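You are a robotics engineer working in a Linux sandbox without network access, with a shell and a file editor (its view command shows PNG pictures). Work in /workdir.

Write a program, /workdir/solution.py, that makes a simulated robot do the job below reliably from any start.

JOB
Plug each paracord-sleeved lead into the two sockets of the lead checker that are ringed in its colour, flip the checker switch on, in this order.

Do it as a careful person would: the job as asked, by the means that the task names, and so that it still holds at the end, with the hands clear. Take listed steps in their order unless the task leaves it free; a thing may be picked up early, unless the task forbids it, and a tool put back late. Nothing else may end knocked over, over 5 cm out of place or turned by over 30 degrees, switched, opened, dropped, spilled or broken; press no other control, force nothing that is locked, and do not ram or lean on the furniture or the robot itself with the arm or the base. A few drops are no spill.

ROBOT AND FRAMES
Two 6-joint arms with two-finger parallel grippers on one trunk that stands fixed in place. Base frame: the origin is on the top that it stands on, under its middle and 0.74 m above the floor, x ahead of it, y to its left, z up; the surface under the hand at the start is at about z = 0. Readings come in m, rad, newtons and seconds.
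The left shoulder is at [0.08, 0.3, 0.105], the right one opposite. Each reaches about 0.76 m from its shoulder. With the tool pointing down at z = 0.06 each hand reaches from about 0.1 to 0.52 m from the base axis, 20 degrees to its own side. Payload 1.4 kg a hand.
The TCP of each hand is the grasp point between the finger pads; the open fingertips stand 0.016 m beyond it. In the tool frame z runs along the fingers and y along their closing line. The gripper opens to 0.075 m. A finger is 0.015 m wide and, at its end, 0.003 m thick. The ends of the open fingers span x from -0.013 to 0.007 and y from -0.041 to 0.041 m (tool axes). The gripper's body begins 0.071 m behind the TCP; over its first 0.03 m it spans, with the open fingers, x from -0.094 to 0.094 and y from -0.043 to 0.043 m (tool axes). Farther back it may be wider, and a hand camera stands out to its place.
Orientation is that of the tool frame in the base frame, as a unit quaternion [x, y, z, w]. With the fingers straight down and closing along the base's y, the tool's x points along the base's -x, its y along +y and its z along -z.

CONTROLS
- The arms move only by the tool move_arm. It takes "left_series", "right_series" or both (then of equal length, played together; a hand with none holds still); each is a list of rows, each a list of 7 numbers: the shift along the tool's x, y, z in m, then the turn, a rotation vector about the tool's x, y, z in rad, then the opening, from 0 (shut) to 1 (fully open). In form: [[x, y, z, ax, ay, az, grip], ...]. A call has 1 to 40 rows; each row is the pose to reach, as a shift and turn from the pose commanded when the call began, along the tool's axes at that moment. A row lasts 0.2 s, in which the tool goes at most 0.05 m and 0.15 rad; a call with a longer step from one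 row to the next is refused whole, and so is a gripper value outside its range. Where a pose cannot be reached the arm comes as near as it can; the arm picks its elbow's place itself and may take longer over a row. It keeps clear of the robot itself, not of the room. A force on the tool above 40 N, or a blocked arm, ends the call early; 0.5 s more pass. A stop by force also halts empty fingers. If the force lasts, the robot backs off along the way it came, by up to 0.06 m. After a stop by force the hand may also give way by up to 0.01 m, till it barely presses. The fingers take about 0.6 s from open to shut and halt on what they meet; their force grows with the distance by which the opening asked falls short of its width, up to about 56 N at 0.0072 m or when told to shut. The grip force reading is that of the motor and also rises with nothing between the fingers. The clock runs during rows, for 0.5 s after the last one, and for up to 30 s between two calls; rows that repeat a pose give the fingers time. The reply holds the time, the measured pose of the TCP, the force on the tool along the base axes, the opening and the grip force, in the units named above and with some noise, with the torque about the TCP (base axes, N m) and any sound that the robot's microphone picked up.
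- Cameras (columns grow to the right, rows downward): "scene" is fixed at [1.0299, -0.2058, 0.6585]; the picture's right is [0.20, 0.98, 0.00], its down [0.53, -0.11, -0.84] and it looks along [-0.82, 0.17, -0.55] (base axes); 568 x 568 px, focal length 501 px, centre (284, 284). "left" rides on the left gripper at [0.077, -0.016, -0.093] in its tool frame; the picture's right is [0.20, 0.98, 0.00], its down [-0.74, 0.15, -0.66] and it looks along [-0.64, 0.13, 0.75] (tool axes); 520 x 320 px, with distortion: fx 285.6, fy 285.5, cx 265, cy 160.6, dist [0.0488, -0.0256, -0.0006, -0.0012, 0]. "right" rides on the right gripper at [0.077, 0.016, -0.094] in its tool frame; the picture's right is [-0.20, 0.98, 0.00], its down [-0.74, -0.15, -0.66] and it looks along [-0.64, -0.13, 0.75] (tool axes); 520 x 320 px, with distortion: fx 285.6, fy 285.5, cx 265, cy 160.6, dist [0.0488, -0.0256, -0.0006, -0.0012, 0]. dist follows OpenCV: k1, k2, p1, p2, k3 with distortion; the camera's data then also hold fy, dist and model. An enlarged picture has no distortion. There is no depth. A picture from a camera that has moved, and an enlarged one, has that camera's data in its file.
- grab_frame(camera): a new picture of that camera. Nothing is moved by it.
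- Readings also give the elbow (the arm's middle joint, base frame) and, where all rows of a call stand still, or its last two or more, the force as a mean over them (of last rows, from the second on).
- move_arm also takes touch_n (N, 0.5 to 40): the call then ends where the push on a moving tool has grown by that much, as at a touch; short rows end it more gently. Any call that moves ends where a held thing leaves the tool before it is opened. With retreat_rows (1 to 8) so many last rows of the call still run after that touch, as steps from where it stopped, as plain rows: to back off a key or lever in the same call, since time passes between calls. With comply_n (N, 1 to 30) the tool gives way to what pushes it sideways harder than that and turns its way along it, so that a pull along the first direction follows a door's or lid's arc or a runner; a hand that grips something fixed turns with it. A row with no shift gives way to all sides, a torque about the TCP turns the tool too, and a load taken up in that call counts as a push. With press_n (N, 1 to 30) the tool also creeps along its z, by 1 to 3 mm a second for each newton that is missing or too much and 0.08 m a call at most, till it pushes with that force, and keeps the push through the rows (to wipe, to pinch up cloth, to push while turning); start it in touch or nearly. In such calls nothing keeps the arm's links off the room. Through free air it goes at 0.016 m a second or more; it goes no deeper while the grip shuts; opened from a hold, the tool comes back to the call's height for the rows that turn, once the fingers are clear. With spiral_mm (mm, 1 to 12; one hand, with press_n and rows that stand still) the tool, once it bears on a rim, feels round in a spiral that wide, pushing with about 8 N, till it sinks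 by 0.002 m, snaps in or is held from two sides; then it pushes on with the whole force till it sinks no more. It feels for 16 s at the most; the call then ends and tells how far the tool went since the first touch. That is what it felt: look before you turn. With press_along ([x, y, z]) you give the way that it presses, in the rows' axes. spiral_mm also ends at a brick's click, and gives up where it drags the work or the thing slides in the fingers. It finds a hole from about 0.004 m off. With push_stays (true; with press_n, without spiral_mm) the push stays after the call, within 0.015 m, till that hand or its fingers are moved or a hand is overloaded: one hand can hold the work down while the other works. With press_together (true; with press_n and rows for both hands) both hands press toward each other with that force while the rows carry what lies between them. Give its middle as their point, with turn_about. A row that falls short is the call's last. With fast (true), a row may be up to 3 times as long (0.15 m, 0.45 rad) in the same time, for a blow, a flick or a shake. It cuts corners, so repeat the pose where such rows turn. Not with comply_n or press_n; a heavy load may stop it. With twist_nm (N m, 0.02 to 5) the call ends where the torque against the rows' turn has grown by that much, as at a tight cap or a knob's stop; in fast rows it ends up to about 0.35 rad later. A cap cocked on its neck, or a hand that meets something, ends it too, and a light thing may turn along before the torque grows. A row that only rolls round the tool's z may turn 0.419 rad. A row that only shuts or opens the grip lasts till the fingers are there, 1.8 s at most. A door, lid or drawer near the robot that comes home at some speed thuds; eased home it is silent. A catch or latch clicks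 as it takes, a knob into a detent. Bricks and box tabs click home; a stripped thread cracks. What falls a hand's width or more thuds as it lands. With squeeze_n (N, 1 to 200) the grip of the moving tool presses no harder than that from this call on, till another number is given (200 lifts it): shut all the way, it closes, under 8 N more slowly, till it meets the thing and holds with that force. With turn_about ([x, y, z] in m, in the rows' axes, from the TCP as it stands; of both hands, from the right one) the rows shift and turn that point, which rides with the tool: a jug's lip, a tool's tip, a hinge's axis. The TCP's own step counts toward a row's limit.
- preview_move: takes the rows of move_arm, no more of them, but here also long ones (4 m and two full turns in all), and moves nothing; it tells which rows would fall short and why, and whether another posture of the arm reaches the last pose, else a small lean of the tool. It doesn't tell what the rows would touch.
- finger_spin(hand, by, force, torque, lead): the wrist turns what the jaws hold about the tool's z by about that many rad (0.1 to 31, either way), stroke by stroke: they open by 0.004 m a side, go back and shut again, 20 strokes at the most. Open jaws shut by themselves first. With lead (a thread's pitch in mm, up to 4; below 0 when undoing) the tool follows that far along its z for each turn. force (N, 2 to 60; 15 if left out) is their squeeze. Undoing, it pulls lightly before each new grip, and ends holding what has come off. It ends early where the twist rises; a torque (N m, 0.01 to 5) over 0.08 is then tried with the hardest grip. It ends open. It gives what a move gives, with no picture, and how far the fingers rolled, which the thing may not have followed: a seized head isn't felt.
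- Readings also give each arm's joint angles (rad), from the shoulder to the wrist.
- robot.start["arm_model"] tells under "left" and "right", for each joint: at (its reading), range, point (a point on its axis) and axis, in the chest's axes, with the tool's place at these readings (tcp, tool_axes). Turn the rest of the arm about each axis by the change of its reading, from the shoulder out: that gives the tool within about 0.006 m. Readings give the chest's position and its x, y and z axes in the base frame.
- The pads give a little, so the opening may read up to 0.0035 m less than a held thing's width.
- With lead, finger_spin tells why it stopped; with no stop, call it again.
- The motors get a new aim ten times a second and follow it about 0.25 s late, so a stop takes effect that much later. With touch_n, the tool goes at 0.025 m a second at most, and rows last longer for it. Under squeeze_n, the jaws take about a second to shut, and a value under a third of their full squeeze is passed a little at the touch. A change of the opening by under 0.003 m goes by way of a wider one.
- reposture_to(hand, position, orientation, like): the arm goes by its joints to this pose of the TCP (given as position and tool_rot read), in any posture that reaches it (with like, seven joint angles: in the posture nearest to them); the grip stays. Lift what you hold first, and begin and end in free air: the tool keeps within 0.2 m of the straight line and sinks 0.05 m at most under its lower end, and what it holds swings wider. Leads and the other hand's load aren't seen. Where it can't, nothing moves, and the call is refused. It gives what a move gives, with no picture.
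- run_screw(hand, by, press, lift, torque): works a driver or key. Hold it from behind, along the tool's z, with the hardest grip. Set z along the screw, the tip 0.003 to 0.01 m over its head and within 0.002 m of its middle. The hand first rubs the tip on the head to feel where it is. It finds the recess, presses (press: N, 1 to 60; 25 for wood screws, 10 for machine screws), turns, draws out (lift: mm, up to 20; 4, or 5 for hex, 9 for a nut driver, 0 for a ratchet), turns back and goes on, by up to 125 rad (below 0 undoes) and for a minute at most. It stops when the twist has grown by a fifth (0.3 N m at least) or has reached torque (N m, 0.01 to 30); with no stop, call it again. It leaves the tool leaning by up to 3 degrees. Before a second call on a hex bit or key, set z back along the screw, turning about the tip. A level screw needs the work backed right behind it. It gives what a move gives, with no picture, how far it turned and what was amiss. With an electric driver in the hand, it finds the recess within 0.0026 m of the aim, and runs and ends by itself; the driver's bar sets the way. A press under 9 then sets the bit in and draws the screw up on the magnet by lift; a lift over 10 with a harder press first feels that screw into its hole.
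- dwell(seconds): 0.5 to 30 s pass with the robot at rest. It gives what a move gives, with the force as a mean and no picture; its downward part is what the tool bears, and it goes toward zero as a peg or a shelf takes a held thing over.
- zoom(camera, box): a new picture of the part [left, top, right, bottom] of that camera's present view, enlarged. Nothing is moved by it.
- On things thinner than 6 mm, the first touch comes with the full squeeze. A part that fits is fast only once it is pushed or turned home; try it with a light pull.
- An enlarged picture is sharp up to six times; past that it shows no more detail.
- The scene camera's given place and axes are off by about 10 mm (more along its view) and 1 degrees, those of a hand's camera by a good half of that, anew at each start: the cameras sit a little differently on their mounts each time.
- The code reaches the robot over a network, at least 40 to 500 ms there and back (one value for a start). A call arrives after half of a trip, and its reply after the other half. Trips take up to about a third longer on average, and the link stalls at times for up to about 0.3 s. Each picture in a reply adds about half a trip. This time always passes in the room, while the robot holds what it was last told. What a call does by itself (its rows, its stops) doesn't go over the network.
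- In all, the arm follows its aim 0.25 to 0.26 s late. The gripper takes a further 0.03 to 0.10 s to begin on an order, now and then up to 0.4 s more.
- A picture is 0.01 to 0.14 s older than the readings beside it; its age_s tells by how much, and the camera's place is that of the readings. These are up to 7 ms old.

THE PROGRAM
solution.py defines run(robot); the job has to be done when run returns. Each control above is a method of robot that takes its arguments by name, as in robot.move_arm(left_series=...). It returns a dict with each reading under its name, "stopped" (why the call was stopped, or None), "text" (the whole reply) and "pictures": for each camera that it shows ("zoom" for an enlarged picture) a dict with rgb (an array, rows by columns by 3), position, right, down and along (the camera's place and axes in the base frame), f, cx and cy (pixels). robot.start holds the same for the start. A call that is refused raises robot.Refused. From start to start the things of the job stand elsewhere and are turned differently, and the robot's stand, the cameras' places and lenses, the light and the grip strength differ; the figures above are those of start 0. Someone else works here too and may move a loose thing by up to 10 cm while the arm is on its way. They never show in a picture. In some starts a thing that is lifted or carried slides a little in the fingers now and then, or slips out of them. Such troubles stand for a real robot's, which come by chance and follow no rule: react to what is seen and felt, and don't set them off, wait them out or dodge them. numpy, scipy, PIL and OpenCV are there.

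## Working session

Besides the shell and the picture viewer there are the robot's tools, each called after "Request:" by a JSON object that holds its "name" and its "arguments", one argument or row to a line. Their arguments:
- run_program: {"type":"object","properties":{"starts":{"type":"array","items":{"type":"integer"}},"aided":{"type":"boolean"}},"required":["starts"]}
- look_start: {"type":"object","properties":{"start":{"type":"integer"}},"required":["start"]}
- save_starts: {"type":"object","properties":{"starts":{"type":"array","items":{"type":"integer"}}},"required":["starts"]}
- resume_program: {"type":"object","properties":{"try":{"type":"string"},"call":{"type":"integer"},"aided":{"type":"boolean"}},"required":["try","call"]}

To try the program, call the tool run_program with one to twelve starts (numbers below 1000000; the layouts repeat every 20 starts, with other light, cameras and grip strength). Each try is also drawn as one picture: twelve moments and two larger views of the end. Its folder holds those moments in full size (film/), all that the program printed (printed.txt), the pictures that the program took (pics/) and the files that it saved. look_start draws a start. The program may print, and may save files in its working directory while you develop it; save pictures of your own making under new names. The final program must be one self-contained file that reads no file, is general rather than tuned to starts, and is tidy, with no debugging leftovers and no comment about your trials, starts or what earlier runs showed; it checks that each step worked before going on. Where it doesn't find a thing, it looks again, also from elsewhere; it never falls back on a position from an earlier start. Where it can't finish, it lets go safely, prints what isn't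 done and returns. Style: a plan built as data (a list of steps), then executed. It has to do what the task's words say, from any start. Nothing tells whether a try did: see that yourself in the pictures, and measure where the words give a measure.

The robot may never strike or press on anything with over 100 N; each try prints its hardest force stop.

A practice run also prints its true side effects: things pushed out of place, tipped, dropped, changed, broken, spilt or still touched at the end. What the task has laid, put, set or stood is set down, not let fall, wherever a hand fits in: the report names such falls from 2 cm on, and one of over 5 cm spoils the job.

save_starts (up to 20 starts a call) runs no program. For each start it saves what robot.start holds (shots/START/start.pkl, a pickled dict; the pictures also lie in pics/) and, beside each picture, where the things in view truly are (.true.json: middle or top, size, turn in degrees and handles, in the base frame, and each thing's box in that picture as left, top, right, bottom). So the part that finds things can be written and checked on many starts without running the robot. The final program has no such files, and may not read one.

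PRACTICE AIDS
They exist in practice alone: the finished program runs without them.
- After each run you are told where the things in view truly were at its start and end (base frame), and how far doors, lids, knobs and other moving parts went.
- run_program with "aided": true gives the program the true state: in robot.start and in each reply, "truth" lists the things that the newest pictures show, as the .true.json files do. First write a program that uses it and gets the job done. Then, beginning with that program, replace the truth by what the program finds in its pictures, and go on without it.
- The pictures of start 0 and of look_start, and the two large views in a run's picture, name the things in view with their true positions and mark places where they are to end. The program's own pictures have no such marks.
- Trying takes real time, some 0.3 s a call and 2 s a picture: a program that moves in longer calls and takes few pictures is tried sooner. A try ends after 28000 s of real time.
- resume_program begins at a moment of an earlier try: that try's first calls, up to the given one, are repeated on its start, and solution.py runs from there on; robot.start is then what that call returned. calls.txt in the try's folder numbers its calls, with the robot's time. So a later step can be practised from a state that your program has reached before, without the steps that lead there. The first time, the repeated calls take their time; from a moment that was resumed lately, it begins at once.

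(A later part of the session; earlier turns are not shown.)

```bash
cd /workdir && cat src/c_arm.py
```

```text
# ---------------------------------------------------------------- an arm

FULL_OPENING = 0.075
FINGER_END = 0.016
FINGER_HALF = 0.007
FINGER_CORNER = np.array([0.0065, 0.0012, 0.0158])      # y counts from the pad outward
SNAG_FORCE = 9
STIFFNESS = np.array([300, 300, 300, 13, 12, 12])       # of the joints, N m per rad

# How an arm departs from its readings: usual value and spread of each term.
ERROR_TERMS = np.array(
    [(0, .03), (0, .03), (0, .003), (0, .006), (-.02, .007), (0, .03)]              # its stand
    + [(0, 1e-6), (.01, .012), (0, .008), (0, .04), (0, .035), (0, .035)]           # joint zeros
    + [(0, .005)] * 3 + [(0, .005)] * 3                                             # camera mount
    + [(.0006, .0004), (.0006, .0004), (.009, .004), (.008, .006)]                  # give per N m
    + [(.0018, .0005), (.002, .003)]                                                # play
    + [(0, .002), (0, .002)])                                                       # wrist offset


class Setback(Exception):
    """A step did not work out this time."""


def hand_balls(opening):
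    """The hand as balls (x, y, z, radius) in the tool frame: two wedge fingers, body and camera."""
    balls = []
    for rise in (0.0017, 0.006, 0.011, 0.018, 0.026, 0.036, 0.048, 0.062):
        radius = 0.0015 + 0.118 * rise
        front, rear = FINGER_HALF - radius, -FINGER_HALF - 1.2 * rise + 1.5 * radius
        for x in np.linspace(front, rear, 2 + int((front - rear) / (0.004 + 2 * radius))):
            balls += [(x, way * (opening / 2 + radius), FINGER_END - rise, radius) for way in (-1, 1)]
    balls += [(x, y, -0.08, 0.02) for x in (-0.012, -0.043, -0.076) for y in (-0.028, 0, 0.028)]
    return np.array(balls + [(-0.044, 0, -0.12, 0.04), (0.04, 0, -0.11, 0.018)])


class Arm:
    """Moves one arm in the world frame, and learns from its camera where it truly is."""

    def __init__(self, robot, side):
        start = robot.start
        self.robot, self.side = robot, side
        self.kin = Kinematics(start["arm_model"][side], start["chest position"])
        self.lens = Lens.of(start["pictures"][side])
        self.gain = white_balance(start["pictures"][side])
        self.origin = Pose(np.eye(3), np.zeros(3))
        self.errors = np.zeros(len(ERROR_TERMS))
        self.sightings, self.corners = [], None
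        self.q = self.kin.angles(start[f"{side}_joint angles"])
        self.play = np.zeros(6)
        self.read(start)
        self.mount = self.reading.inverse() @ self.lens.pose
        self.aim, self.opening = self.q, self.width
        self.held, self.sounds = None, set()

    # -- where it is

    def read(self, reply):
        self.joints = list(reply[f"{self.side}_joint angles"])
        q = self.kin.angles(self.joints)
        self.reading = Pose(self.kin.forward(q).R, reply[f"{self.side}_position"])
        finer = self.kin.solve(self.reading)
        q = finer if np.abs(finer - q).max() < 0.02 else q
        self.play = np.clip(self.play + (q - self.q) / 0.002, -1, 1)
        self.q = q
        self.width = reply[f"{self.side}_gripper_width"]
        self.force = self.origin.R @ reply.get(f"{self.side}_mean force", reply[f"{self.side}_ft_force"])

    def stand(self, errors):
        turn, base = rot(errors[3:6]), self.kin.points[0]
        return self.origin @ Pose(turn, errors[:3] + base - turn @ base)

    @staticmethod
    def bend(errors, torques, play):
        """True joint angles less the readings."""
        bend = errors[6:12] + torques * [0, *errors[18:22], 0] - play * np.array([errors[22], 4e-4, 2e-4, 2e-4, 4e-4, 4e-4])
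        bend[..., 4] += errors[23] * np.tanh(torques[..., 4] / 0.05)
        return bend

    @staticmethod
    def skew(errors, q):
        return errors[24] * heading(q[..., 0]) + errors[25] * heading(q[..., 0] + math.pi / 2)

    def tool_at(self, errors, q, torques, play):
        true = self.kin.forward(q + self.bend(errors, torques, play))
        return self.stand(errors) @ true.shifted(self.skew(errors, q))

    def pose_of(self, q, play=0):
        return self.tool_at(self.errors, q, self.kin.weight_torques(q), play)

    @property
    def pose(self):
        return self.pose_of(self.q, self.play)

    @property
    def camera(self):
        """The camera's pose in the tool frame."""
        return self.mount.nudged(self.errors[12:18])

    @property
    def base(self):
        return self.stand(self.errors)(self.kin.base)

    def angles_for(self, pose, rounds=2):
        """The joint readings at which the tool truly has this pose."""
        pose = self.stand(self.errors).inverse() @ pose
        q = self.kin.solve(pose) - self.errors[6:12]
        for _ in range(rounds):
            true = self.kin.solve(pose.shifted(-self.skew(self.errors, q)))
            q = true - self.bend(self.errors, self.kin.weight_torques(q), 0)
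        return q

    def balls(self, q, opening):
        """Middles and radii of balls that make up the hand, wrist and forearm in this posture."""
        hand = np.vstack([hand_balls(opening), [*(1.08 * self.camera.p), 0.02]])
        stand, p = self.stand(self.errors), self.kin.points
        links = self.kin.links(q + self.errors[6:12])
        forearm = (stand @ links[2])(p[3] - scaled(np.linspace(0, 0.22, 5), EX))
        wrist = (stand @ links[3])([p[4] + 0.03 * EX, self.kin.wrist])
        middles = np.concatenate([self.pose_of(q)(hand[:, :3]), forearm, wrist], axis=-2)
        return middles, np.concatenate([hand[:, 3], np.full(7, 0.045)])

    def ease(self, q):
        """How far a posture is from the joints' ends (rad) and the hand from its own arm (in 0.1 m)."""
        links = self.kin.links(q)
        tool = links[-1] @ Pose(TOOL_DOWN, self.kin.tcp)
        parts = np.array([tool(1.1 * self.mount.p), tool(-0.06 * EZ), tool.p])
        shoulder, elbow = links[1](self.kin.points[1]), links[1](self.kin.points[2])
        room = np.minimum(segment_gaps(parts, self.kin.base, shoulder) - 0.065, segment_gaps(parts, shoulder, elbow) - 0.055)
        return np.minimum(self.kin.margin(q), 10 * room.min(axis=0))

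    def leaned(self, pose, spare=0.04):
        """The pose with the fingers leaning outward by as much as is needed to reach it."""
        hinge = unit(np.cross(pose.p - self.base, EZ))
        for _ in range(14):
            q = self.angles_for(pose, rounds=1)
            lack = np.maximum(q[..., 3] - self.kin.high[3], -1.1 - q[..., 2]) + spare
            if lack.max() < 0.003:
                break
            pose = pose.turned(scaled(np.clip(0.45 * lack, 0, 0.12), hinge), pose.p)
        return pose

    # -- what it sees

    def look(self, point=None, radius=None):
        """A picture from the hand, enlarged to this radius round a point if one is given."""
        return photograph(self.robot, self.side, self.lens.at(self.pose @ self.camera), self.gain, point, radius)

    def look_at_fingers(self, point, radius):
        """A picture whose camera is placed in the tool frame."""
        return photograph(self.robot, self.side, self.lens.at(self.camera), self.gain, point, radius)

    def viewpoints(self, eyes, targets, random):
        """Postures with the camera at some of the eyes and the target in the free part of its picture."""
        above, between = random.uniform([[-0.55, -0.38, 1], [-0.1, -0.3, 1]], [[0.55, -0.28, 1], [0.1, 0.2, 1]],
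                                        (len(eyes), 2, 3)).swapaxes(0, 1)
        rays = unit(np.where(random.random((len(eyes), 1)) < 0.5, above, between))
        sights = unit(targets - eyes)
        hinges = np.cross(rays, sights)
        swing = rot(scaled(np.arctan2(length(hinges), np.sum(rays * sights, axis=1)), unit(hinges)))
        spin = rot(scaled(random.uniform(0, 2 * math.pi, len(eyes)), sights))
        poses = Pose(spin @ swing, eyes) @ self.camera.inverse()
        q = self.angles_for(poses, rounds=0)
        q = q[self.kin.margin(q) > 0.06]
        return q[self.ease(q) > 0.06] if len(q) else q

    def remember(self, view, marks, noise):
        """Keeps what marks (good to noise pixels each) tell about the camera's present pose."""
        errors = marks.errors(view)
        slopes = np.array([marks.errors(view.at(view.pose.nudged(step))) - errors for step in 1e-6 * np.eye(6)])
        basis, slopes = np.linalg.qr(np.vstack([slopes.T / 1e-6 / noise, np.zeros((6, 6))]))
        wobble = slopes * np.repeat([0.0003, 0.0008], 3)
        whiten = np.linalg.inv(np.linalg.cholesky(np.eye(6) + wobble @ wobble.T))
        back = view.pose.inverse()
        self.sightings.append((self.q, self.play, back.R, back.p, whiten @ slopes, whiten @ basis[:-6].T @ errors / noise))

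    def calibrate(self):
        """Fits the error terms to all sightings so far."""
        usual, spread = ERROR_TERMS.T
        q, play, turns, places, slopes, offsets = map(np.array, zip(*self.sightings))
        torques = self.kin.weight_torques(q)

        def cost(x, limit):
            errors = usual + x * spread
            camera = self.mount.nudged(errors[12:18])
            off = Pose(turns, places) @ self.tool_at(errors, q, torques, play) @ camera
            misfit = rotated(slopes, np.hstack([off.p, rotvec(off.R)])) + offsets
            parts = [x, limit * soften(misfit.ravel() / limit)]
            if self.corners is not None:
                lens, points, pixels = self.corners
                parts.append((lens.at(camera).project(points) - pixels).ravel() / 0.7)
            return np.concatenate(parts)

        def gradient(x, limit):
            return (np.array([cost(x + step, limit) for step in 0.02 * np.eye(len(x))]) - cost(x, limit)).T / 0.02

        x = (self.errors - usual) / spread
        for limit in (100, 2.5) if len(self.sightings) < 6 else (2.5,):
            x = least_squares(cost, x, gradient, args=(limit,), ftol=1e-3, max_nfev=12).x
        self.errors = usual + x * spread

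    # -- how it moves

    @property
    def grip(self):
        return float(np.clip(self.opening / FULL_OPENING, 0, 1))

    def command(self, rows):
        try:
            reply = self.robot.move_arm(**{f"{self.side}_series": [[*row, self.grip] for row in rows]})
        except self.robot.Refused as refusal:
            raise Setback(f"a move was refused ({refusal})") from refusal
        self.read(reply)
        self.sounds.update(re.findall("[a-z]+", str(reply.get("heard", ""))))
        trouble = reply["stopped"] or next((key for key in reply if "out of reach" in key), None)
        if trouble:
            self.aim = self.q
            raise Setback(f"the {self.side} arm stopped early ({trouble})")

    def send(self, angles):
        """Goes through these joint readings, a row each."""
        for first in range(0, len(angles), 40):
            part = angles[first:first + 40]
            steps = self.kin.forward(self.aim).inverse() @ self.kin.forward(part)
            self.command(np.hstack([steps.p, rotvec(steps.R)]).tolist())
            self.aim = part[-1]

    def anchor(self):
        """Commands the present aim outright: rows count from the commanded pose, which drifts over many calls."""
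        pose = self.kin.forward(self.aim)
        with contextlib.suppress(self.robot.Refused):
            self.read(self.robot.reposture_to(hand=self.side, position=pose.p.tolist(), like=self.joints,
                                              orientation=Rotation.from_matrix(pose.R).as_quat().tolist()))

    def set_opening(self, opening):
        self.opening = opening
        self.command([[0] * 6] * 4)

    def check_grip(self):
        held = self.held
        if self.width < 2 * held.radius - 0.004:
            self.held = None
            raise Setback(f"the {held.colour} plug is not between the fingers")

    def holds_cleanly(self):
        """Whether the fingers are on the held plug's barrel and on nothing else."""
        held = self.held
        return self.width < 2 * held.radius + 0.0002 and held.score > 0.3 and held.centre[2] < FINGER_END - 0.001

    def track(self, goals, start=None):
        """Joint readings along straight lines through the goals, leaning where the wrist must."""
        angles = [(self.q if start is None else start)[None]]
        for goal in goals:
            first, last = angles[-1][-1], self.angles_for(goal)
            if self.kin.margin(last) < 0:
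                raise Setback("a pose is out of reach")
            here = self.pose_of(first)
            count = int(max(length(goal.p - here.p) / 0.01, np.abs(last - first).max() / 0.08)) + 2
            shares = np.arange(1, count) / count
            if np.abs(last - first).max() > 0.5:
                turns = self.pose_of(first + scaled(shares, last - first)).R
            else:
                turns = rot(scaled(shares, rotvec(goal.R @ here.R.T))) @ here.R
            between = self.leaned(Pose(turns, here.p + scaled(shares, goal.p - here.p)), spare=0.005)
            angles += [np.clip(self.angles_for(between), self.kin.low, self.kin.high), last[None]]
        return np.concatenate(angles)

    def paced(self, angles, stride):
        """Resamples a joint path into rows of at most stride metres, easing in and out."""
        angles = np.vstack([self.aim, angles])
        poses = self.kin.forward(angles)
        steps = poses[:-1].inverse() @ poses[1:]
        efforts = np.max([length(steps.p) / stride, length(rotvec(steps.R)) / 0.12,
                          np.abs(np.diff(angles, axis=0)).max(axis=1) / 0.16], axis=0)
        marks = np.concatenate([[0], np.cumsum(efforts + 1e-6)])
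        rows = np.cumsum([0.5] + [1] * int(marks[-1]) + [0.5])
        return np.array([np.interp(rows / rows[-1] * marks[-1], marks, joint) for joint in angles.T]).T

    def follow(self, angles, stride):
        rows = self.paced(angles, stride)
        self.send(np.vstack([rows, rows[-1]]))

    def glide(self, *goals, stride=0.03):
        self.follow(self.track(goals), stride)

    def haul(self, *goals):
        """Moves in short stages, and goes back a little where the load snags."""
        rows = np.vstack([self.aim, self.paced(self.track(goals), 0.02)])
        for done in range(1, len(rows), 2):
            self.send(rows[done:done + 2])
            if self.held is not None:
                self.check_grip()
            if length(self.force) > SNAG_FORCE:
                self.send(rows[max(done - 3, 0):done + 1][::-1])
                raise Setback(f"the {self.side} hand's load snagged")

    # -- how it pushes

    def strains(self, q, force):
        """How far the motors, and the links beyond them, give when the tool exerts a force."""
        torques = force @ self.stand(self.errors).R @ self.kin.jacobian(q + self.errors[6:12])[:3]
        return torques / STIFFNESS, torques * [0, *self.errors[18:22], 0]

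    def braced(self, pose, force):
        """The aim with which the tool has this pose while it exerts this force."""
        q = self.angles_for(pose)
        return q + sum(self.strains(q, force))

    def press(self, pose, force, through=()):
        """Aims so that the tool keeps the pose against this force, slowly by way of other poses if given."""
        aim = np.clip(self.braced(pose, force), self.kin.low + 0.003, self.kin.high - 0.003)
        if through:
            self.follow(np.vstack([self.track(through), aim]), 0.004)
        else:
            self.follow(aim[None], 0.012)

    def pressing(self, way):
        """The force that the tool exerts this way, judged by how far the joints trail, and its pose under it."""
        motors, links = self.strains(self.q, way)
        force = (self.aim - self.q) @ motors / (motors @ motors)
        return force, self.pose_of(self.q - force * links, self.play)


def photograph(robot, camera, lens, gain, point=None, radius=None):
    """An undistorted picture from a camera at lens, of all that it sees or of a point's surroundings."""
    half, middle = lens.size / 2, lens.size / 2
    if point is not None:
        share = radius * lens.f / max(lens.depth(point), 0.02) / half.min()
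        half = half * np.clip(share, 1 / 6, 1)
        middle = np.clip(lens.project(point) + 0.5, half, lens.size - half)
    box = [int(round(edge)) for edge in (*(middle - half), *(middle + half))]
    view = View(robot.zoom(camera=camera, box=box)["pictures"]["zoom"], gain)
    view.pose = lens.pose
    return view


def finger_corners(width):
    return np.array([FINGER_CORNER * [1, way, 1] + way * width / 2 * EY for way in (-1, 1)])


def find_finger_corners(views, lens, points):
    """The fingers' front corners in pictures that differ only in their background."""
    light = np.percentile([view.value / np.percentile(view.value, 70) for view in views], 70, axis=0)
    light = cv2.resize(light, None, fx=3, fy=3, interpolation=cv2.INTER_CUBIC)
    dark = cv2.morphologyEx((light < 0.62).astype(np.uint8), cv2.MORPH_OPEN, np.ones((5, 5)))
    _, labels, stats, _ = cv2.connectedComponentsWithStats(dark)
    large = stats[:, cv2.CC_STAT_AREA] > 0.005 * dark.size
    pixels = (np.argwhere(large[labels] & (dark > 0))[:, ::-1] - 1) / 3
    corners = []
    for point in points:
        expected = lens.project(point)
        way = unit(expected - lens.project(point - [0.005, 0, 0.01]))
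        near = pixels[length(pixels - expected) < 0.025 * lens.f / lens.depth(point)]
        if len(near) < 50:
            return None
        ahead = near @ way
        corners.append(near[ahead > ahead.max() - 2].mean(axis=0) + way)
    shifts = np.array(corners) - lens.project(points)
    return np.array(corners) if length(shifts[0] - shifts[1]) < 0.16 * length(corners[0] - corners[1]) else None


def plug_in_hand(view, guess, width):
    """Where a plug sits between the fingers, which hide a part of it; it may have slid since the guess."""
    def shown(points):
        sights = view.pose.p - points
        behind = FINGER_HALF + 0.001 - points[:, 0]
        leaving = points[:, 1] + sights[:, 1] * behind / sights[:, 0]
        return (behind < 0) | (np.maximum(np.abs(points[:, 1]), np.abs(leaving)) < width / 2 - 0.0005)

    def fit(shift, doubt):
        return fit_plug(view, guess.nudged(np.array([shift, 0, 0, 0, 0])), doubt, shown=shown)

    stayed = fit(0, [0.002, 0.0005, 0.0003, 0.003, 0.02])
    if stayed.score > 0.55:
        return stayed
    slid = max((fit(shift, [0.003, 0.0005, 0.001, 0.003, 0.1]) for shift in (-0.007, 0, 0.007)), key=lambda plug: plug.score)
    return slid if slid.score > stayed.score + 0.15 else stayed
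```

```bash
cd /workdir && cat src/d_job.py
```

```text
# ---------------------------------------------------------------- the bench

CORD_LENGTH = 0.39
CLUTTER_Z = 0.04            # cords and loose plugs lie below this


class Bench:
    """The robot at the checker: what it knows of the scene, and how it gets about in it."""

    def __init__(self, robot):
        self.robot = robot
        self.arms = [Arm(robot, side) for side in SIDES]
        self.scene = Lens.of(robot.start["pictures"]["scene"])
        self.gain = white_balance(robot.start["pictures"]["scene"])
        self.colours, self.kinds = [], {}
        self.occupied, self.seated = set(), set()       # sockets with a plug in them, and with it home
        self.knob = KNOB
        self.tiles = []
        self.random = np.random.default_rng(0)

    def look(self, point=None, radius=None):
        return photograph(self.robot, "scene", self.scene, self.gain, point, radius)

    def other(self, arm):
        return self.arms[1 - self.arms.index(arm)]

    # -- getting about

    def gaps(self, points, floor):
        """How far points are from a level, the checker, its knob and the plugs in it."""
        gaps = [points[..., 2] - floor, box_gaps(points, CASE_LOW, CASE_HIGH),
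                box_gaps(points, self.knob - KNOB_HALF, self.knob + KNOB_HALF) - 0.004]
        gaps += [segment_gaps(points, SOCKETS[i], SOCKETS[i] + 0.036 * EX) - self.kinds[self.colours[i]][0]
                 for i in self.occupied]
        return np.min(gaps, axis=0)

    def clearance(self, arm, q, opening, floor=0.0):
        """The room round an arm in these postures."""
        middles, radii = arm.balls(q, opening)
        return (self.gaps(middles, floor) - radii).min(axis=-1)

    def apart(self, arm, q, other_q):
        """The room between an arm in these postures and the other arm in its one."""
        other = self.other(arm)
        middles, radii = arm.balls(q, arm.opening)
        coarse = (radii > 0.008) | (radii < 0.002)
        gaps = [(length(middles[..., coarse, :] - middle) - radii[coarse]).min(axis=-1) - radius
                for middle, radius in zip(*other.balls(other_q, other.width)) if not 0.002 < radius < 0.008]
        return np.min(gaps, axis=0)

    def route(self, arm, goal):
        """A clear joint path for the empty hand, or None."""
        here = arm.pose
        for level, back in ((0, 0), (0.1, 0), (0.14, 0), (0.18, 0), (0.18, 0.2), (0.24, 0), (0.24, 0.3)):
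            stops = [arm.leaned(pose.shifted(max(level - pose.p[2], 0) * EZ + back * (arm.base - pose.p) * [1, 1, 0]))
                     for pose in (here, goal)]
            try:
                angles = arm.track(stops + [goal] if level else [goal])
            except Setback:
                continue
            rooms = np.array([self.clearance(arm, angles, arm.opening, -1), self.apart(arm, angles, self.other(arm).q),
                              self.clearance(arm, angles, arm.opening, CLUTTER_Z), arm.ease(angles) + 0.051])
            places = arm.pose_of(angles).p
            least = np.minimum(rooms - 0.002, 0.6 * rooms)
            wanted = np.minimum(*(least[:, [end]] + 0.3 * np.maximum(length((places - places[end])[:, :2]) - 0.005, 0)
                                  for end in (0, -1)))
            if np.all(rooms >= np.minimum(wanted, 0.02 if len(arm.sightings) > 1 else 0.05)):
                return angles
        return None

    def travel(self, arm, goal):
        angles = self.route(arm, goal)
        if angles is None:
            raise Setback(f"the {arm.side} hand has no clear way")
        arm.follow(angles, stride=0.04)

    def rest_pose(self, arm):
        outward = 0.35 * np.sign(arm.kin.base[1])
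        return arm.stand(arm.errors) @ Pose(attitude(outward, pitch=-0.45), arm.kin.base + 0.2 * (heading(outward) + EZ))

    def park(self, *arms):
        """Draws arms back to where they hide nothing from the scene camera."""
        for arm in arms:
            if arm.pose.p[2] < 0.075:
                arm.haul(arm.leaned(arm.pose.shifted((0.11 - arm.pose.p[2]) * EZ)))
            if length(self.rest_pose(arm).p - arm.pose.p) > 0.03:
                self.travel(arm, self.rest_pose(arm))
                arm.anchor()

    # -- finding the checker

    def find_checker(self):
        """Finds the sockets and makes the checker's frame the world frame."""
        for arm in self.arms:
            arm.glide(arm.leaned(arm.pose.shifted((0.2 - arm.pose.p[2]) * EZ)), self.rest_pose(arm))
        view = self.look()
        blue = cv2.morphologyEx(view.mask("blue"), cv2.MORPH_OPEN, np.ones((5, 5))).astype(np.uint8)
        _, _, stats, middles = cv2.connectedComponentsWithStats(blue)
        spots = view.on_level(middles[1:], CASE_HIGH[2])
        between = np.mean([arm.base for arm in self.arms], axis=0)
        for index in np.argsort(-stats[1:, cv2.CC_STAT_AREA] * (np.linalg.norm(spots - between, axis=1) < 0.6))[:3]:
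            view = self.look(spots[index], 0.24)
            rings = sorted(find_rings(view), key=lambda ring: ring[1][0])
            if sorted(colour for colour, _ in rings) == sorted(2 * COLOURS):
                break
        else:
            raise Setback("the checker's ten sockets are not in sight")
        colours = [colour for colour, _ in rings]
        places = view.on_level(np.array([pixel for _, pixel in rings]), SOCKET_Z)
        along = places[-1] - places[0]
        rough = Pose(rot(math.atan2(-along[0], along[1]) * EZ), places.mean(axis=0) * [1, 1, 0])
        view.pose = rough.inverse() @ self.scene.pose
        if register(view, colours, (0.02, 0.02)) is None:
            raise Setback("the checker does not look as expected")
        lens = self.scene.at(view.pose)
        close = [photograph(self.robot, "scene", lens, self.gain, np.array([-0.035, y, 0.055]), 0.1)
                 for y in (-0.13, 0, 0.13)]
        marks = [checker_marks(view, colours, 4) for view in close]
        fit = least_squares(lambda x: np.concatenate(
            [soften(m.errors(v.at(lens.pose.nudged(0.01 * x))) / 0.5) for m, v in zip(marks, close)] + [x]),
            np.zeros(6), method="lm")
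        pose = lens.pose.nudged(0.01 * fit.x)
        for view in close:
            view.pose = pose
        turn = rot(rotvec(pose.R @ self.scene.pose.R.T) * EZ)
        for arm in self.arms:
            arm.origin = Pose(turn, (pose.p - turn @ self.scene.pose.p) * [1, 1, 0])
        self.scene, self.colours = self.scene.at(pose), colours
        self.kinds = {colour: self.socket_kind(close, colour) for colour in COLOURS}

    def sockets(self, colour):
        return [i for i, ring in enumerate(self.colours) if ring == colour]

    def vacant(self, colour):
        return [socket for socket in self.sockets(colour) if socket not in self.occupied]

    def socket_kind(self, views, colour):
        """Which size of plug a colour's sockets take, by the bright collar round their bores."""
        turns = np.linspace(0, 2 * math.pi, 32, endpoint=False)[:, None]
        circle = np.cos(turns) * EY + np.sin(turns) * EZ
        large, small = (sum(sample(view.value, view.project(socket + radius * circle)).mean()
                            for socket in SOCKETS[self.sockets(colour)] for view in views if view.shows(socket, 30))
                        for radius in (0.0042, 0.0027))
        return LARGE if large > small else SMALL

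    # -- finding the leads

    def survey(self):
        """Takes new pictures of the whole table, and sees in them how the switch and the sockets stand."""
        self.park(*self.arms)
        self.tiles = [self.look(self.arms[0].origin([0.37, y, 0]), 0.21) for y in (-0.37, -0.125, 0.125, 0.37)]
        knob = find_knob(self.tile_of(KNOB))
        self.knob = self.knob if knob is None else knob
        for socket, colour in enumerate(self.colours):
            score, gap = plug_in_socket(self.tile_of(SOCKETS[socket]), socket, colour, self.kinds[colour])
            if score > 0.85:
                self.occupied.add(socket)
            elif score < 0.62:
                self.occupied.discard(socket)
            if socket not in self.occupied or score > 0.85 and gap > 0.18 * self.kinds[colour][1]:
                self.seated.discard(socket)

    def tile_of(self, point):
        return min(self.tiles, key=lambda view: length(view.project(point) - view.size / 2))

    def on_table(self, eye, places):
        """Which places, as seen from the eye, are within the arms' range and not a plug in its socket."""
        free = np.min([np.linalg.norm(places - arm.base, axis=1) for arm in self.arms], axis=0) < 0.68
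        rays = unit(places - eye)
        for socket, x in itertools.product(self.occupied, (0.005, 0.015, 0.025)):
            free &= np.linalg.norm(np.cross(rays, SOCKETS[socket] + x * EX - eye), axis=1) > 0.009
        return free

    def loose_plugs(self, views, colour):
        """The plugs of a colour that lie on the table, the clearest first."""
        plugs = []
        for view in views:
            def wanted(places):
                new = np.all([np.linalg.norm(places - plug.centre, axis=1) > 0.011
                              for plug in plugs if plug.score > 0.85] + [view.shows(places, 10)], axis=0)
                return new & self.on_table(view.pose.p, places)
            plugs += find_plugs(view, colour, self.kinds[colour], wanted)
        return distinct(plugs)[:len(self.vacant(colour))]

    def find_loose(self, colour):
        """The loose plugs of a colour; the hands' cameras search for them if the scene camera shows none."""
        plugs = self.loose_plugs(self.tiles, colour)
        for arm in self.arms:
            for swing in (0.7, 0.1, -0.6):
                if not plugs:
                    yaw = -swing * np.sign(arm.base[1])
                    self.travel(arm, arm.leaned(Pose(attitude(yaw, pitch=-0.6), arm.base + 0.36 * heading(yaw) + 0.16 * EZ)))
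                    plugs = self.loose_plugs([arm.look()], colour)
            self.park(arm)
        return plugs

    def under_loop(self, places, colour):
        """1 for places under the loop that a plugged lead makes, fading with the distance from it."""
        low, high = SOCKET_Y[self.sockets(colour)]
        depth = 0.03 + math.sqrt(CORD_LENGTH ** 2 - (high - low) ** 2) / 2
        return np.exp(-box_gaps(places, [0, low, 0], [depth, high, 1]) / 0.03)

    def awkwardness(self, places):
        """How bad places are for a loose plug: under loops, by the checker, or far from the arms' best range."""
        loops = sum(self.under_loop(places, colour) for colour in COLOURS if not self.vacant(colour))
        strays = np.min([np.abs(length(places - arm.base) - 0.33) for arm in self.arms], axis=0)
        ahead = self.arms[0].origin.inverse()(places)[..., 0]
        return (np.minimum(loops, 1) + np.exp(1 - box_gaps(places, CASE_LOW, CASE_HIGH) / 0.025)
                + 15 * np.maximum(strays - 0.11, 0) + 30 * np.maximum(ahead - 0.5, 0))

    @staticmethod
    def clutter(views, places, colour=None):
        """How much of any lead, or of that of one colour, the pictures show at these places."""
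        return np.max([sample(view.mask(colour) if colour else view.leads, view.project(places)) for view in views], axis=0)

    # -- learning where the hands truly are

    def checker_viewpoints(self, arm):
        """Postures from which the hand's camera has the sockets well in view."""
        side, count = np.sign(arm.base[1]), 150000
        targets = scaled(side * self.random.uniform(-0.06, 0.15, count), EY) + 0.045 * EZ
        eyes = targets + self.random.uniform([0.07, -0.25, 0.04], [0.3, 0.25, 0.25], (count, 3))
        good = (unit(eyes - targets)[:, 0] > 0.4) & (np.abs(length(eyes - targets) - 0.22) < 0.08)
        q = arm.viewpoints(eyes[good], targets[good], self.random)[:1500]
        return q[self.clearance(arm, q, FULL_OPENING, CLUTTER_Z) > (0.04 if len(arm.sightings) > 1 else 0.07)]

    def learn_arm(self, arm):
        """Calibrates an arm by the checker, the plugs and its own fingertips in its camera."""
        arm.opening, visited, views = FULL_OPENING, [], []
        while len(arm.sightings) < 8:
            q = self.checker_viewpoints(arm)
            if len(visited) == 16 or not len(q):
                raise Setback(f"the {arm.side} camera saw too little of the checker")
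            novelty = length(q[:, None] - visited).min(axis=1) if visited else 0
            visited.append(q[np.argmax(novelty + 8 * arm.pose_of(q)(arm.camera.p)[:, 0])])
            self.travel(arm, arm.pose_of(visited[-1]))
            view = arm.look()
            views.append(view)
            marks = register(view, self.colours, (0.025, 0.05) if len(arm.sightings) < 4 else (0.008, 0.02))
            if marks is not None and len(find_rings(view)) > 1:
                arm.remember(view, marks, 0.8)
                arm.calibrate()
        plugs = [plug for colour in COLOURS for plug in self.loose_plugs(self.tiles, colour) if plug.score > 0.8]
        inward = -np.sign(arm.base[1])
        for reach, swing, turn in ((0.4, 0.55, -0.6), (0.3, 0.1, 0.9), (0.24, -0.2, -0.5), (0.22, 0.1, 0.1)):
            place = arm.base + reach * heading(inward * swing) + 0.125 * EZ
            self.travel(arm, arm.leaned(Pose(attitude(yaw=inward * (swing + turn)), place)))
            views.append(arm.look())
            self.sight_plugs(arm, views[-1], plugs)
        lens, points = views[0].at(arm.camera), finger_corners(arm.width)
        pixels = find_finger_corners(views, lens, points)
        if pixels is None:
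            raise Setback(f"the {arm.side} fingertips were not found")
        arm.corners = (lens, points, pixels)
        arm.calibrate()

    def sight_plugs(self, arm, view, plugs):
        """Takes plugs whose places the scene camera gave as landmarks for the hand's camera."""
        for plug in plugs:
            if view.shows(plug.centre, 30) and view.depth(plug.centre) < 0.35:
                seen = fit_plug(view, plug, [0.004, 0.004, 0.0001, 0.05, 0.01], (0.005, 0.003, 0.0015))
                if seen.score > 0.7:
                    marks = Marks(np.array([plug.centre] * 2), view.project([seen.centre] * 2), np.eye(2))
                    arm.remember(view, marks, 0.0008 * view.f / view.depth(plug.centre))
```

```bash
cd /workdir && cat src/e_handle.py
```

```text
# ---------------------------------------------------------------- the job

CARRY_Z = 0.052             # height of a carried plug
LANE_X = 0.1                # its distance from the front plate
STANDOFF = 0.007            # gap between pin and plate from which a try at the socket starts
ENTERED = 0.0055            # a pin that reads this far past the plate is in the bore
ACROSS = EY + EZ            # keeps of a vector what lies across the sockets' axis
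USUAL_HOLD = np.array([0.002, 0, 0.011])    # the middle of a held plug in the tool frame
TABLE_GAP = 0.0008          # between the fingertips and the table
GRASP_GAP, RELEASE_GAP = 0.011, 0.007       # opening beyond the barrel's width
PROBE_FORCE, SEATING_FORCE, MOST_FORCE = 3.5, 13, 22


def holding(held, plug, rolls=0.0):
    """Tool poses, rolled about the pin, that put a plug held so at the place of another."""
    level = rot(math.asin(held.axis[2]) * EY) @ rot(-held.yaw * EZ)
    R = attitude(plug.yaw - math.pi, pitch=math.asin(plug.axis[2])) @ rot(scaled(rolls, -EX)) @ level
    return Pose(R, plug.centre - R @ held.centre)


def at_socket(held, socket, gap, rolls):
    """Tool poses with the held plug in line with a socket, its pin ending this far in front of it."""
    return holding(held, held.placed(SOCKETS[socket] + (gap + held.pin + BARREL_HALF) * EX, -EX), rolls)


def grasp_pose(plug, turn, roll, pitch, back):
    """The tool pose for a grasp, and how far the fingers then reach past the plug's axis."""
    R = attitude(plug.yaw - math.pi + turn, roll, pitch)
    spot = plug.centre - scaled(back, plug.axis)
    sag = FINGER_HALF * np.abs(R[..., 2, 0]) + (plug.radius + GRASP_GAP / 2 + 0.003) * np.abs(R[..., 2, 1])
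    bite = np.minimum((spot[..., 2] - TABLE_GAP - sag) / np.abs(R[..., 2, 2]), plug.radius - TABLE_GAP)
    return Pose(R, spot - scaled(FINGER_END - bite, R[..., 2])), bite


def likeliest_offset(misses):
    """Where, across the socket's axis, to try next after the pin met the plate at these places."""
    ys, zs = grid(*[np.linspace(-0.006, 0.006, 25)] * 2)
    offsets = scaled(ys, EY) + scaled(zs, EZ)

    def enters(places):
        return 0.9 / (1 + (length((offsets - places)[..., 1:]) / 0.0019) ** 6)

    belief = (1 + (length(offsets) / 0.002) ** 2) ** -2.5 * np.prod([1 - enters(miss) for miss in misses], axis=0)
    return offsets[np.argmax(enters(offsets[:, None]) @ belief)]


class Job(Bench):
    """The steps that handle plugs and the switch."""

    def __init__(self, robot):
        super().__init__(robot)
        self.tried = []         # arm and place of each try at the present plug
        self.drags = 0          # how often its cord was dragged

    # -- choosing a grasp

    def insertion_roll(self, arm, held, socket):
        """The least roll with which a plug held so can be pushed into the socket, or None."""
        rolls = np.radians(sorted(np.arange(-48, 49, 3), key=abs))
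        good = np.ones(len(rolls), bool)
        for gap in (STANDOFF + 0.003, -held.pin):
            poses = at_socket(held, socket, gap, rolls)
            q = arm.angles_for(poses)
            good &= (arm.ease(q) > 0.04) & (self.clearance(arm, q, 2 * held.radius + RELEASE_GAP) > 0.002)
        return next((rolls[i] for i in np.flatnonzero(good)
                     if arm.kin.margin(arm.braced(poses[i], -SEATING_FORCE * EX)) > 0.01), None)

    def grasps(self, arm, plug, views):
        """The grasps (turn, roll, pitch, back) that the arm can take of a lying plug, with their costs."""
        grasps = np.array(grid([0, math.pi], np.radians(np.arange(-20, 21, 4)), np.radians(np.arange(-40, 41, 4)),
                               [-0.003, 0.002, 0.005, 0.008]))
        poses, bite = grasp_pose(plug, *grasps)
        q = arm.angles_for(poses)
        good = np.flatnonzero((bite > 0.002) & (arm.ease(q) > 0.04))
        if len(good):
            good = good[self.clearance(arm, q[good], 2 * plug.radius + GRASP_GAP, -1) > 0.004]
        hidden = behind_checker(poses(arm.camera.p) + 0.01 * EZ, plug.centre + BARREL_HALF * plug.axis)
        costs = 2 * np.abs(grasps[1]) + np.abs(grasps[2]) + 30 * np.abs(grasps[3] - 0.002) + 2 * hidden
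        along, across = grid(np.linspace(-0.009, 0.009, 7), np.outer([-1, 1], plug.radius + np.array([0.003, 0.006, 0.009])))
        for back in set(grasps[3]):
            landing = plug.centre + scaled(along - back, plug.axis) + scaled(across, np.cross(EZ, plug.axis))
            costs[grasps[3] == back] += 3 * self.clutter(views, landing * [1, 1, 0] + 0.003 * EZ).mean()
        return sorted(((costs[i], tuple(grasps[:, i])) for i in good))

    def direct_grasp(self, arm, plug, socket, grasps):
        """Cost and grasp for the best of the grasps with which the plug can go straight into the socket."""
        rolls, best = {}, (math.inf, None)
        for cost, grasp in grasps:
            if grasp[0] == 0 and cost < best[0] and -0.4 < grasp[2] - math.asin(plug.axis[2]) < 0.5:
                if grasp[2:] not in rolls:
                    rolls[grasp[2:]] = self.insertion_roll(arm, plug.moved(grasp_pose(plug, *grasp)[0].inverse()), socket)
                if rolls[grasp[2:]] is not None:
                    best = min(best, (cost + rolls[grasp[2:]] ** 2, grasp))
        return best

    def best_grasp(self, arm, plug, socket, grasps):
        """Cost and grasp for taking the plug to the socket or, failing that, for moving it."""
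        cost, grasp = self.direct_grasp(arm, plug, socket, grasps)
        return (grasps[0][0] + 3, grasps[0][1]) if grasps and grasp is None else (cost, grasp)

    def next_lead(self):
        """The lead to work on: one that is begun, else the first of the order in which loops cover the fewest plugs."""
        begun = [colour for colour in self.unplugged() if len(self.vacant(colour)) < 2]
        if begun:
            return begun[0]
        plugs = {colour: self.loose_plugs(self.tiles, colour) for colour in self.unplugged()}

        @functools.cache
        def covers(first, later):
            lane = SOCKETS[self.sockets(later)] + LANE_X * EX
            return sum(self.under_loop(plug.centre + drag * min(lane - plug.centre, key=length), first)
                       for plug in plugs[later] for drag in (0, 0.4))

        return min(itertools.permutations(plugs), key=lambda order: sum(covers(*pair) for pair in itertools.combinations(order, 2))
                   - 3 * sum(min(plug.score, 0.8) for plug in plugs[order[0]]))[0]

    def choose(self, plugs):
        """The arm, plug, grasp and socket to go on with, such that the lead's other end stays in the open; or None."""
        options = []
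        for plug, arm in itertools.product(plugs, self.arms):
            places = [place for who, place in self.tried if who is arm]
            tries = sum(length(place - plug.centre) < 0.02 for place in places)
            grasps = self.grasps(arm, plug, self.tiles) if tries < 2 else []
            for socket in self.vacant(plug.colour) if grasps else []:
                cost, grasp = self.best_grasp(arm, plug, socket, grasps)
                for other in (other.centre for other in plugs if other is not plug):
                    crosses = np.cross(plug.axis, other - plug.centre)[2] * SOCKET_Y[socket] < 0
                    drag = max(length(SOCKETS[socket] + LANE_X * EX - other) - 0.25, 0)
                    cost += 0.8 * crosses + 30 * drag + 1.5 * (length(other - LANE_X * EX) < length(plug.centre - LANE_X * EX))
                options.append((cost + 2 * tries + len(places) + 10 * max(0.7 - plug.score, 0), (arm, plug, grasp, socket)))
        return min(options, key=lambda option: option[0], default=(0, None))[1]

    # -- picking a plug up

    def spot_plug(self, arm, plug, radius):
        """The plug as the hand's camera sees it now, and the picture; it may have been moved."""
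        for view_radius, stray in ((radius, 0.025), (None, 0.13)):
            view = arm.look(*((plug.centre, view_radius) if view_radius else ()))
            found = find_plugs(view, plug.colour, plug.kind,
                               lambda places: (length(places - plug.centre) < stray) & self.on_table(view.pose.p, places))
            if found:
                seen = max(found, key=lambda seen: seen.score - 8 * length(seen.centre - plug.centre))
                return settled_plug(view, seen), view
        raise Setback(f"the {plug.colour} plug is not to be seen where it was")

    def covered(self, plug, view):
        """Whether the hand's picture and the scene's agree that another lead hangs over a plug."""
        along, across, up = grid(np.linspace(-0.018, 0.022, 21), np.linspace(-0.011, 0.011, 9), np.arange(0.002, 0.034, 0.002))
        places = plug.centre + scaled(along, plug.axis) + scaled(across, np.cross(EZ, plug.axis)) + scaled(up + plug.radius, EZ)
        return any(np.sum(self.clutter([view], places, colour) * self.clutter(self.tiles, places, colour)) > 5
                   for colour in COLOURS if colour != plug.colour)

    def hover(self, arm, pose, height):
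        self.travel(arm, arm.leaned(pose.shifted(height * unit(EZ - pose.R[:, 2]))))

    def approach(self, arm, plug, grasp, socket):
        """Brings the open fingers to just over a plug, following it by sight; returns plug and grasp."""
        close = False
        for _ in range(7):
            arm.opening = 2 * plug.radius + GRASP_GAP if close else 0.05
            pose = grasp_pose(plug, *grasp)[0]
            self.hover(arm, pose, 0.017 if close else 0.055)
            seen, view = self.spot_plug(arm, plug, 0.034 if close else 0.05)
            if self.drags < 2 and self.covered(seen, view):
                self.tried += [(either, seen.centre) for either in 2 * self.arms]
                raise Setback(f"another lead hangs over the {plug.colour} plug")
            stayed = length(seen.centre - plug.centre) < (0.005 if close else 0.02) and seen.axis @ plug.axis > 0.98
            plug, grasp = seen, self.best_grasp(arm, seen, socket, self.grasps(arm, seen, [view]))[1]
            if grasp is None:
                break
            if close and stayed and length(rotvec(grasp_pose(plug, *grasp)[0].R @ pose.R.T)) < 0.3:
                return plug, grasp
            close = stayed
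        raise Setback(f"the {arm.side} hand cannot get over the {plug.colour} plug")

    def close_on(self, arm, pose):
        """Lowers the open fingers to a pose and shuts them; returns the pose that they got to."""
        arm.glide(arm.leaned(pose.shifted(-0.013 * pose.R[:, 2]), 0.02), arm.leaned(pose, 0.02), stride=0.005)
        reached = arm.pose
        if reached.p[2] > pose.p[2] + 0.005:
            raise Setback(f"the {arm.side} fingers came down on something")
        arm.set_opening(0)
        return reached

    def pick(self, arm, plug, grasp):
        """Takes hold of the plug under the hand and lifts it."""
        pose = grasp_pose(plug, *grasp)[0]
        held = plug.moved(self.close_on(arm, pose).inverse())
        arm.held = held.placed(held.centre * [1, 0, 1], held.axis * [1, 0, 1])
        arm.check_grip()
        arm.glide(arm.leaned(pose.shifted(0.012 * EZ)), stride=0.005)
        self.check_hold(arm)
        if length(arm.force) > SNAG_FORCE or not arm.holds_cleanly():
            arm.glide(arm.leaned(pose, 0.02), stride=0.005)
            self.let_go(arm)
            raise Setback(f"the fingers took more than the {plug.colour} plug, or took it askew")

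    def check_hold(self, arm):
        """Measures where the plug is between the fingers now."""
        arm.check_grip()
        view = arm.look_at_fingers(arm.held.centre + 0.3 * arm.held.pin * arm.held.axis, 0.03)
        arm.held = plug_in_hand(view, arm.held, arm.width)

    def carry(self, arm, goal):
        """Carries the held plug, clear of the checker's front, to above where the tool pose would put it."""
        def raised(pose):
            centre = pose(arm.held.centre)
            return arm.leaned(pose.shifted([max(LANE_X - centre[0], 0), 0, max(CARRY_Z - centre[2], 0)]))

        here, out = arm.pose, raised(arm.pose)
        under = self.gaps(here(arm.held.tip) * [1, 1, 0] + SOCKET_Z * EZ, -1) < 0.02
        corner = arm.leaned(here.shifted((out.p - here.p) * ([0.5, 0, 0] if under else [0.1, 0, 1])))
        arm.haul(corner, out, raised(goal))

    def laying_pose(self, arm):
        """The tool pose that lays the held plug on a free spot from which a hand can take it to its socket."""
        held = arm.held
        here = held.moved(arm.pose)
        anchors = [SOCKETS[i] for i in self.sockets(held.colour) if i in self.occupied]
        xs, ys, swings = grid(np.arange(0.06, 0.29, 0.02), np.arange(-0.34, 0.35, 0.02), np.radians(np.arange(-120, 121, 20)))
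        centres, axes = np.stack([xs, ys, np.full(len(xs), held.radius + 0.001)], axis=1), heading(math.pi + swings)
        along, across, up = grid(np.linspace(-0.025, 0.025, 7), np.linspace(-0.02, 0.02, 7), [-0.004, 0.015])
        ground = centres[:, None] + scaled(along, axes[:, None]) + scaled(across, np.cross(EZ, axes)[:, None]) + scaled(up, EZ)
        clutter = sum(self.clutter(self.tiles, ground, colour).mean(axis=1) for colour in COLOURS if colour != held.colour)
        takers = [taker for taker in self.arms for socket in self.vacant(held.colour)
                  if self.insertion_roll(taker, held.placed(USUAL_HOLD, EX), socket) is not None]
        grasps = Pose(attitude(swings), centres + USUAL_HOLD[2] * EZ)
        handy = np.any([taker.ease(taker.angles_for(grasps, rounds=1)) > 0.1 for taker in takers], axis=0)
        costs = (15 * clutter + 2 * self.awkwardness(centres) - 4 * handy + 0.3 * swings ** 2 + 0.3 * length(axes - here.axis)
                 + 2 * length(centres - here.centre) + 0.2 * self.random.random(len(xs))
                 + sum(30 * np.maximum(length(centres - anchor) - 0.3, 0) for anchor in anchors))
        level = rot(scaled(swings, EZ)) @ holding(held, held.placed(here.centre, -EX)).R
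        poses = arm.leaned(Pose(level, centres - rotated(level, held.centre)), 0.06)
        q, leans = arm.angles_for(poses, rounds=1), length((poses.R - level)[..., 2])
        costs += np.where((leans < 0.3) & (arm.ease(q) > 0.04) & (self.clearance(arm, q, 0.03, -1) > 0.015), 3 * leans, math.inf)
        if costs.min() == math.inf:
            raise Setback(f"there is no place to lay the {held.colour} plug")
        pose, q = poses[costs.argmin()], q[costs.argmin()]
        room = min(self.clearance(arm, q, arm.width) - TABLE_GAP, *(pose([held.tip, held.tail])[:, 2] - held.radius))
        return pose.shifted(-min(room, 0) * EZ)

    def put_down(self, arm):
        pose = self.laying_pose(arm)
        self.carry(arm, pose)
        arm.glide(pose, stride=0.008)
        self.let_go(arm)

    def let_go(self, arm):
        """Opens the fingers a little and draws them up off whatever is between them."""
        arm.held = None
        arm.set_opening(max(arm.width + 0.0015 + RELEASE_GAP, arm.opening, 0.016))
        pose = arm.pose
        arm.glide(arm.leaned(pose.shifted(0.003 * EX - 0.035 * pose.R[:, 2])), stride=0.008)

    def free_hands(self):
        """Sets down whatever a hand holds, where it is if need be, and lets go."""
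        for arm in self.arms:
            if arm.held is not None and box_gaps(arm.pose(arm.held.tip), CASE_LOW, CASE_HIGH - 0.004 * EX) > 0:
                try:
                    arm.check_grip()
                    self.put_down(arm)
                except Setback:
                    with contextlib.suppress(Setback):
                        room = self.clearance(arm, arm.q, arm.width) - 0.004
                        arm.haul(arm.leaned(arm.pose.shifted(-max(room, 0) * (arm.held is not None) * EZ)))
            if arm.opening == 0:
                self.let_go(arm)

    # -- drawing a plug into the open by its cord

    def choose_drag(self, colour, plugs):
        """The arm, a free stretch of the cord, and the shift of it that brings the plug to a better place."""
        cords = distinct([cord for view in self.tiles for cord in find_cord(view, colour)])
        anchors = [SOCKETS[i] + 0.04 * EX for i in self.sockets(colour) if i in self.occupied]
        sizes, angles = grid([0.06, 0.09, 0.12, 0.15], np.radians(np.arange(0, 360, 20)))
        shifts, options = scaled(sizes, heading(angles)), []
        for cord, arm, way in itertools.product(cords, self.arms, (1, -1)):
            cord = cord.placed(cord.centre, way * cord.axis)
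            end = min((plug.centre for plug in plugs), key=lambda end: length(end - cord.centre), default=cord.centre)
            rest, goals = length(end - cord.centre), cord.centre + shifts
            ends = goals - scaled(np.minimum(rest, length(goals - end)), unit(goals - end))
            poses = grasp_pose(cord, 0, 0, 0, 0)[0].shifted(np.vstack([np.zeros(3), shifts / 2, shifts]))
            q = arm.angles_for(poses, rounds=1)
            if arm.ease(q[0]) < 0.06:
                continue
            bad = (arm.ease(q) < 0.04) | (self.clearance(arm, q, 0.024, -1) < 0.02)
            costs = (self.awkwardness(ends) + 0.5 * self.awkwardness(goals) + 0.5 * self.awkwardness(cord.centre) - cord.score
                     + 10 * rest + 30 * np.maximum(0.06 - length(ends - end), 0) + 0.2 * self.random.random(len(goals)))
            for anchor in anchors:
                bad[-len(goals):] |= length(goals - anchor) > min(length(cord.centre - anchor) + 0.07, CORD_LENGTH - 0.04 - rest)
            good = np.flatnonzero(~(bad[0] | bad[1:].reshape(2, -1).any(axis=0)))
            options += [(costs[i], (arm, cord, shifts[i])) for i in good]
        if not options:
            raise Setback(f"neither a {colour} plug nor its cord lies where a hand can take it")
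        return min(options, key=lambda option: option[0])[1]

    def drag(self, arm, cord, shift):
        arm.opening = 0.05
        self.hover(arm, grasp_pose(cord, 0, 0, 0, 0)[0], 0.055)
        seen = min(find_cord(arm.look(cord.centre, 0.08), cord.colour), default=None,
                   key=lambda seen: length(seen.centre - cord.centre) - 0.05 * (seen.score + abs(seen.axis @ cord.axis)))
        if seen is None or length(seen.centre - cord.centre) > 0.06:
            raise Setback(f"the {cord.colour} cord is not to be seen where it was")
        pose = grasp_pose(seen, math.pi * (seen.axis @ cord.axis < 0), 0, 0, 0)[0]
        arm.opening = 0.024
        self.hover(arm, pose, 0.045)
        self.close_on(arm, pose)
        if not 0.0005 < arm.width < 0.0072:
            raise Setback(f"the fingers did not close on the {cord.colour} cord alone")
        arm.haul(*(arm.leaned(pose.shifted(share * shift + 0.008 * EZ)) for share in (0, 1, 0.85)))
        arm.opening = 0.024
        self.let_go(arm)

    # -- plugging it in

    def feel(self, arm, socket):
        """The force with which the hand pushes toward the plate, and the pin's end relative to the socket."""
        force, pose = arm.pressing(-EX)
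        return force, pose(arm.held.tip) - SOCKETS[socket]

    def slide(self, arm, socket, at, way, done):
        """Works the plug in (way 1) or out (-1) with rising force until done(); tells whether it got there."""
        force, tip = self.feel(arm, socket)
        for _ in range(40):
            if done() or way * force > MOST_FORCE:
                break
            arm.press(at(tip[0] - way * 0.004), -force * EX)
            before, (force, tip) = tip[0], self.feel(arm, socket)
            force += way * (1.2 if way * (before - tip[0]) < 0.002 else -0.3)
        reached = done()
        arm.press(at(tip[0]), 0 * EX)
        return reached

    def seat(self, arm, socket, at):
        """Pushes the plug in till it snaps and tries it with a light pull; draws it out again if it is not fast."""
        if self.slide(arm, socket, at, 1, lambda: "snap" in arm.sounds):
            depth = self.feel(arm, socket)[1][0]
            arm.press(at(depth), PROBE_FORCE * EX)
            fast = self.feel(arm, socket)[1][0] < depth + 0.005 and "pop" not in arm.sounds
            arm.press(at(depth), 0 * EX)
            if fast:
                self.occupied.add(socket)
                self.seated.add(socket)
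                self.tried, self.drags = [], 0
                self.let_go(arm)
                return
        if self.slide(arm, socket, at, -1, lambda: self.feel(arm, socket)[1][0] > 0):
            self.occupied.discard(socket)
            arm.glide(at(STANDOFF), stride=0.005)
        raise Setback(f"the {arm.held.colour} plug did not snap home")

    def insert(self, arm, socket, roll):
        """Feels for the socket's bore and seats the plug in it."""
        held, misses, offset = arm.held, [], np.zeros(3)

        def at(gap):
            return at_socket(held, socket, gap, roll).shifted(offset)

        start = arm.leaned(at(STANDOFF + 0.008), 0.02)
        arm.haul(arm.leaned(start.shifted((CARRY_Z - SOCKET_Z) * EZ)), start)
        arm.glide(at(STANDOFF), stride=0.004)
        stray = (arm.pose(held.tip) - SOCKETS[socket]) * ACROSS      # by the joints' friction and the cord's pull
        arm.sounds.clear()
        while len(misses) < 10:
            arm.check_grip()
            wanted = likeliest_offset(misses)
            offset = wanted - np.clip(stray, -0.008, 0.008)
            arm.press(at(-0.007), -PROBE_FORCE * EX, through=[at(STANDOFF), at(0)])
            touch = tip = self.feel(arm, socket)[1]
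            if -ENTERED < tip[0] < -0.002:
                arm.press(at(-0.012), -PROBE_FORCE * EX)
                tip = self.feel(arm, socket)[1]
            if tip[0] < -ENTERED or misses and tip[0] < misses[0][0] - ENTERED:
                offset = tip * ACROSS
                return self.seat(arm, socket, at)
            misses.append(touch)
            stray += 0.7 * (touch - wanted) * ACROSS
            arm.glide(at(tip[0]), at(STANDOFF), stride=0.005)
        raise Setback(f"the {held.colour} plug did not find its socket")

    def deliver(self, arm, socket):
        """Takes the held plug to the socket and plugs it in."""
        def roll():
            angle = self.insertion_roll(arm, arm.held, socket)
            if angle is None or not arm.holds_cleanly():
                raise Setback(f"the {arm.held.colour} plug needs another grip")
            return angle

        self.carry(arm, at_socket(arm.held, socket, STANDOFF, roll()))
        self.check_hold(arm)
        self.insert(arm, socket, roll())

    def press_home(self, socket):
        """Takes hold of a plug that sits loosely in its socket, and seats it."""
        colour = self.colours[socket]
        held = Plug(colour, self.kinds[colour], USUAL_HOLD, EX, 1.0)
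        gap = max(plug_in_socket(self.look(SOCKETS[socket] + 0.03 * EX, 0.06), socket, colour, held.kind)[1], 0)
        rolls = [(self.insertion_roll(arm, held, socket), arm) for arm in self.arms]
        roll, arm = min((pair for pair in rolls if pair[0] is not None), key=lambda pair: abs(pair[0]), default=(0, None))
        if arm is None:
            raise Setback(f"no hand gets at the loose {colour} plug")

        def at(gap):
            return at_socket(held, socket, gap, roll)

        arm.opening = 2 * held.radius + RELEASE_GAP
        self.hover(arm, at(gap - held.pin), 0.035)
        self.close_on(arm, at(gap - held.pin))
        arm.held = held
        arm.check_grip()
        arm.sounds.clear()
        self.seat(arm, socket, at)

    def unplugged(self):
        return [colour for colour in COLOURS if len(self.seated.intersection(self.sockets(colour))) < 2]

    def plug_an_end(self):
        """Plugs the next end of a lead, or brings it to where that can be done."""
        colour = self.next_lead()
        loose = (self.occupied - self.seated).intersection(self.sockets(colour))
        if loose:
            return self.press_home(min(loose))
        plugs = self.find_loose(colour)
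        choice = self.choose(plugs)
        if choice is None:
            self.tried, self.drags = [], self.drags + 1
            return self.drag(*self.choose_drag(colour, plugs))
        arm, plug, grasp, socket = choice
        self.tried.append((arm, plug.centre))
        self.pick(arm, *self.approach(arm, plug, grasp, socket))
        return self.deliver(arm, socket)

    # -- the switch

    def switched_on(self):
        return self.knob[1] > KNOB[1] + 0.8 * KNOB_TRAVEL

    def push_switch(self):
        """Straddles the knob and pushes it to ON with the inside of a finger."""
        opening = 0.036
        start = Pose(attitude(), self.knob + (FINGER_END - 0.004) * EZ)
        touch = start.shifted((opening / 2 - KNOB_HALF[1]) * EY)
        end = touch.shifted((KNOB[1] + KNOB_TRAVEL - self.knob[1]) * EY)
        arm = max(self.arms, key=lambda arm: min(arm.ease(arm.angles_for(pose)) for pose in (start, end)))
        start, touch, end = (arm.leaned(pose, 0.08) for pose in (start, touch, end))
        arm.opening = opening
        self.hover(arm, start, 0.03)
        arm.glide(start, touch, stride=0.005)
        for force in (3, 6, 10, 15):
            arm.press(end, force * EY)
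            if arm.pressing(EY)[1].p[1] > end.p[1] - 0.004:
                break
        arm.glide(end.shifted(-0.007 * EY), arm.leaned(end.shifted(0.035 * EZ - 0.007 * EY)), stride=0.006)

    def take_stock(self):
        """Empties the hands, draws them back, and looks how things stand."""
        self.free_hands()
        if self.colours:
            self.survey()
```

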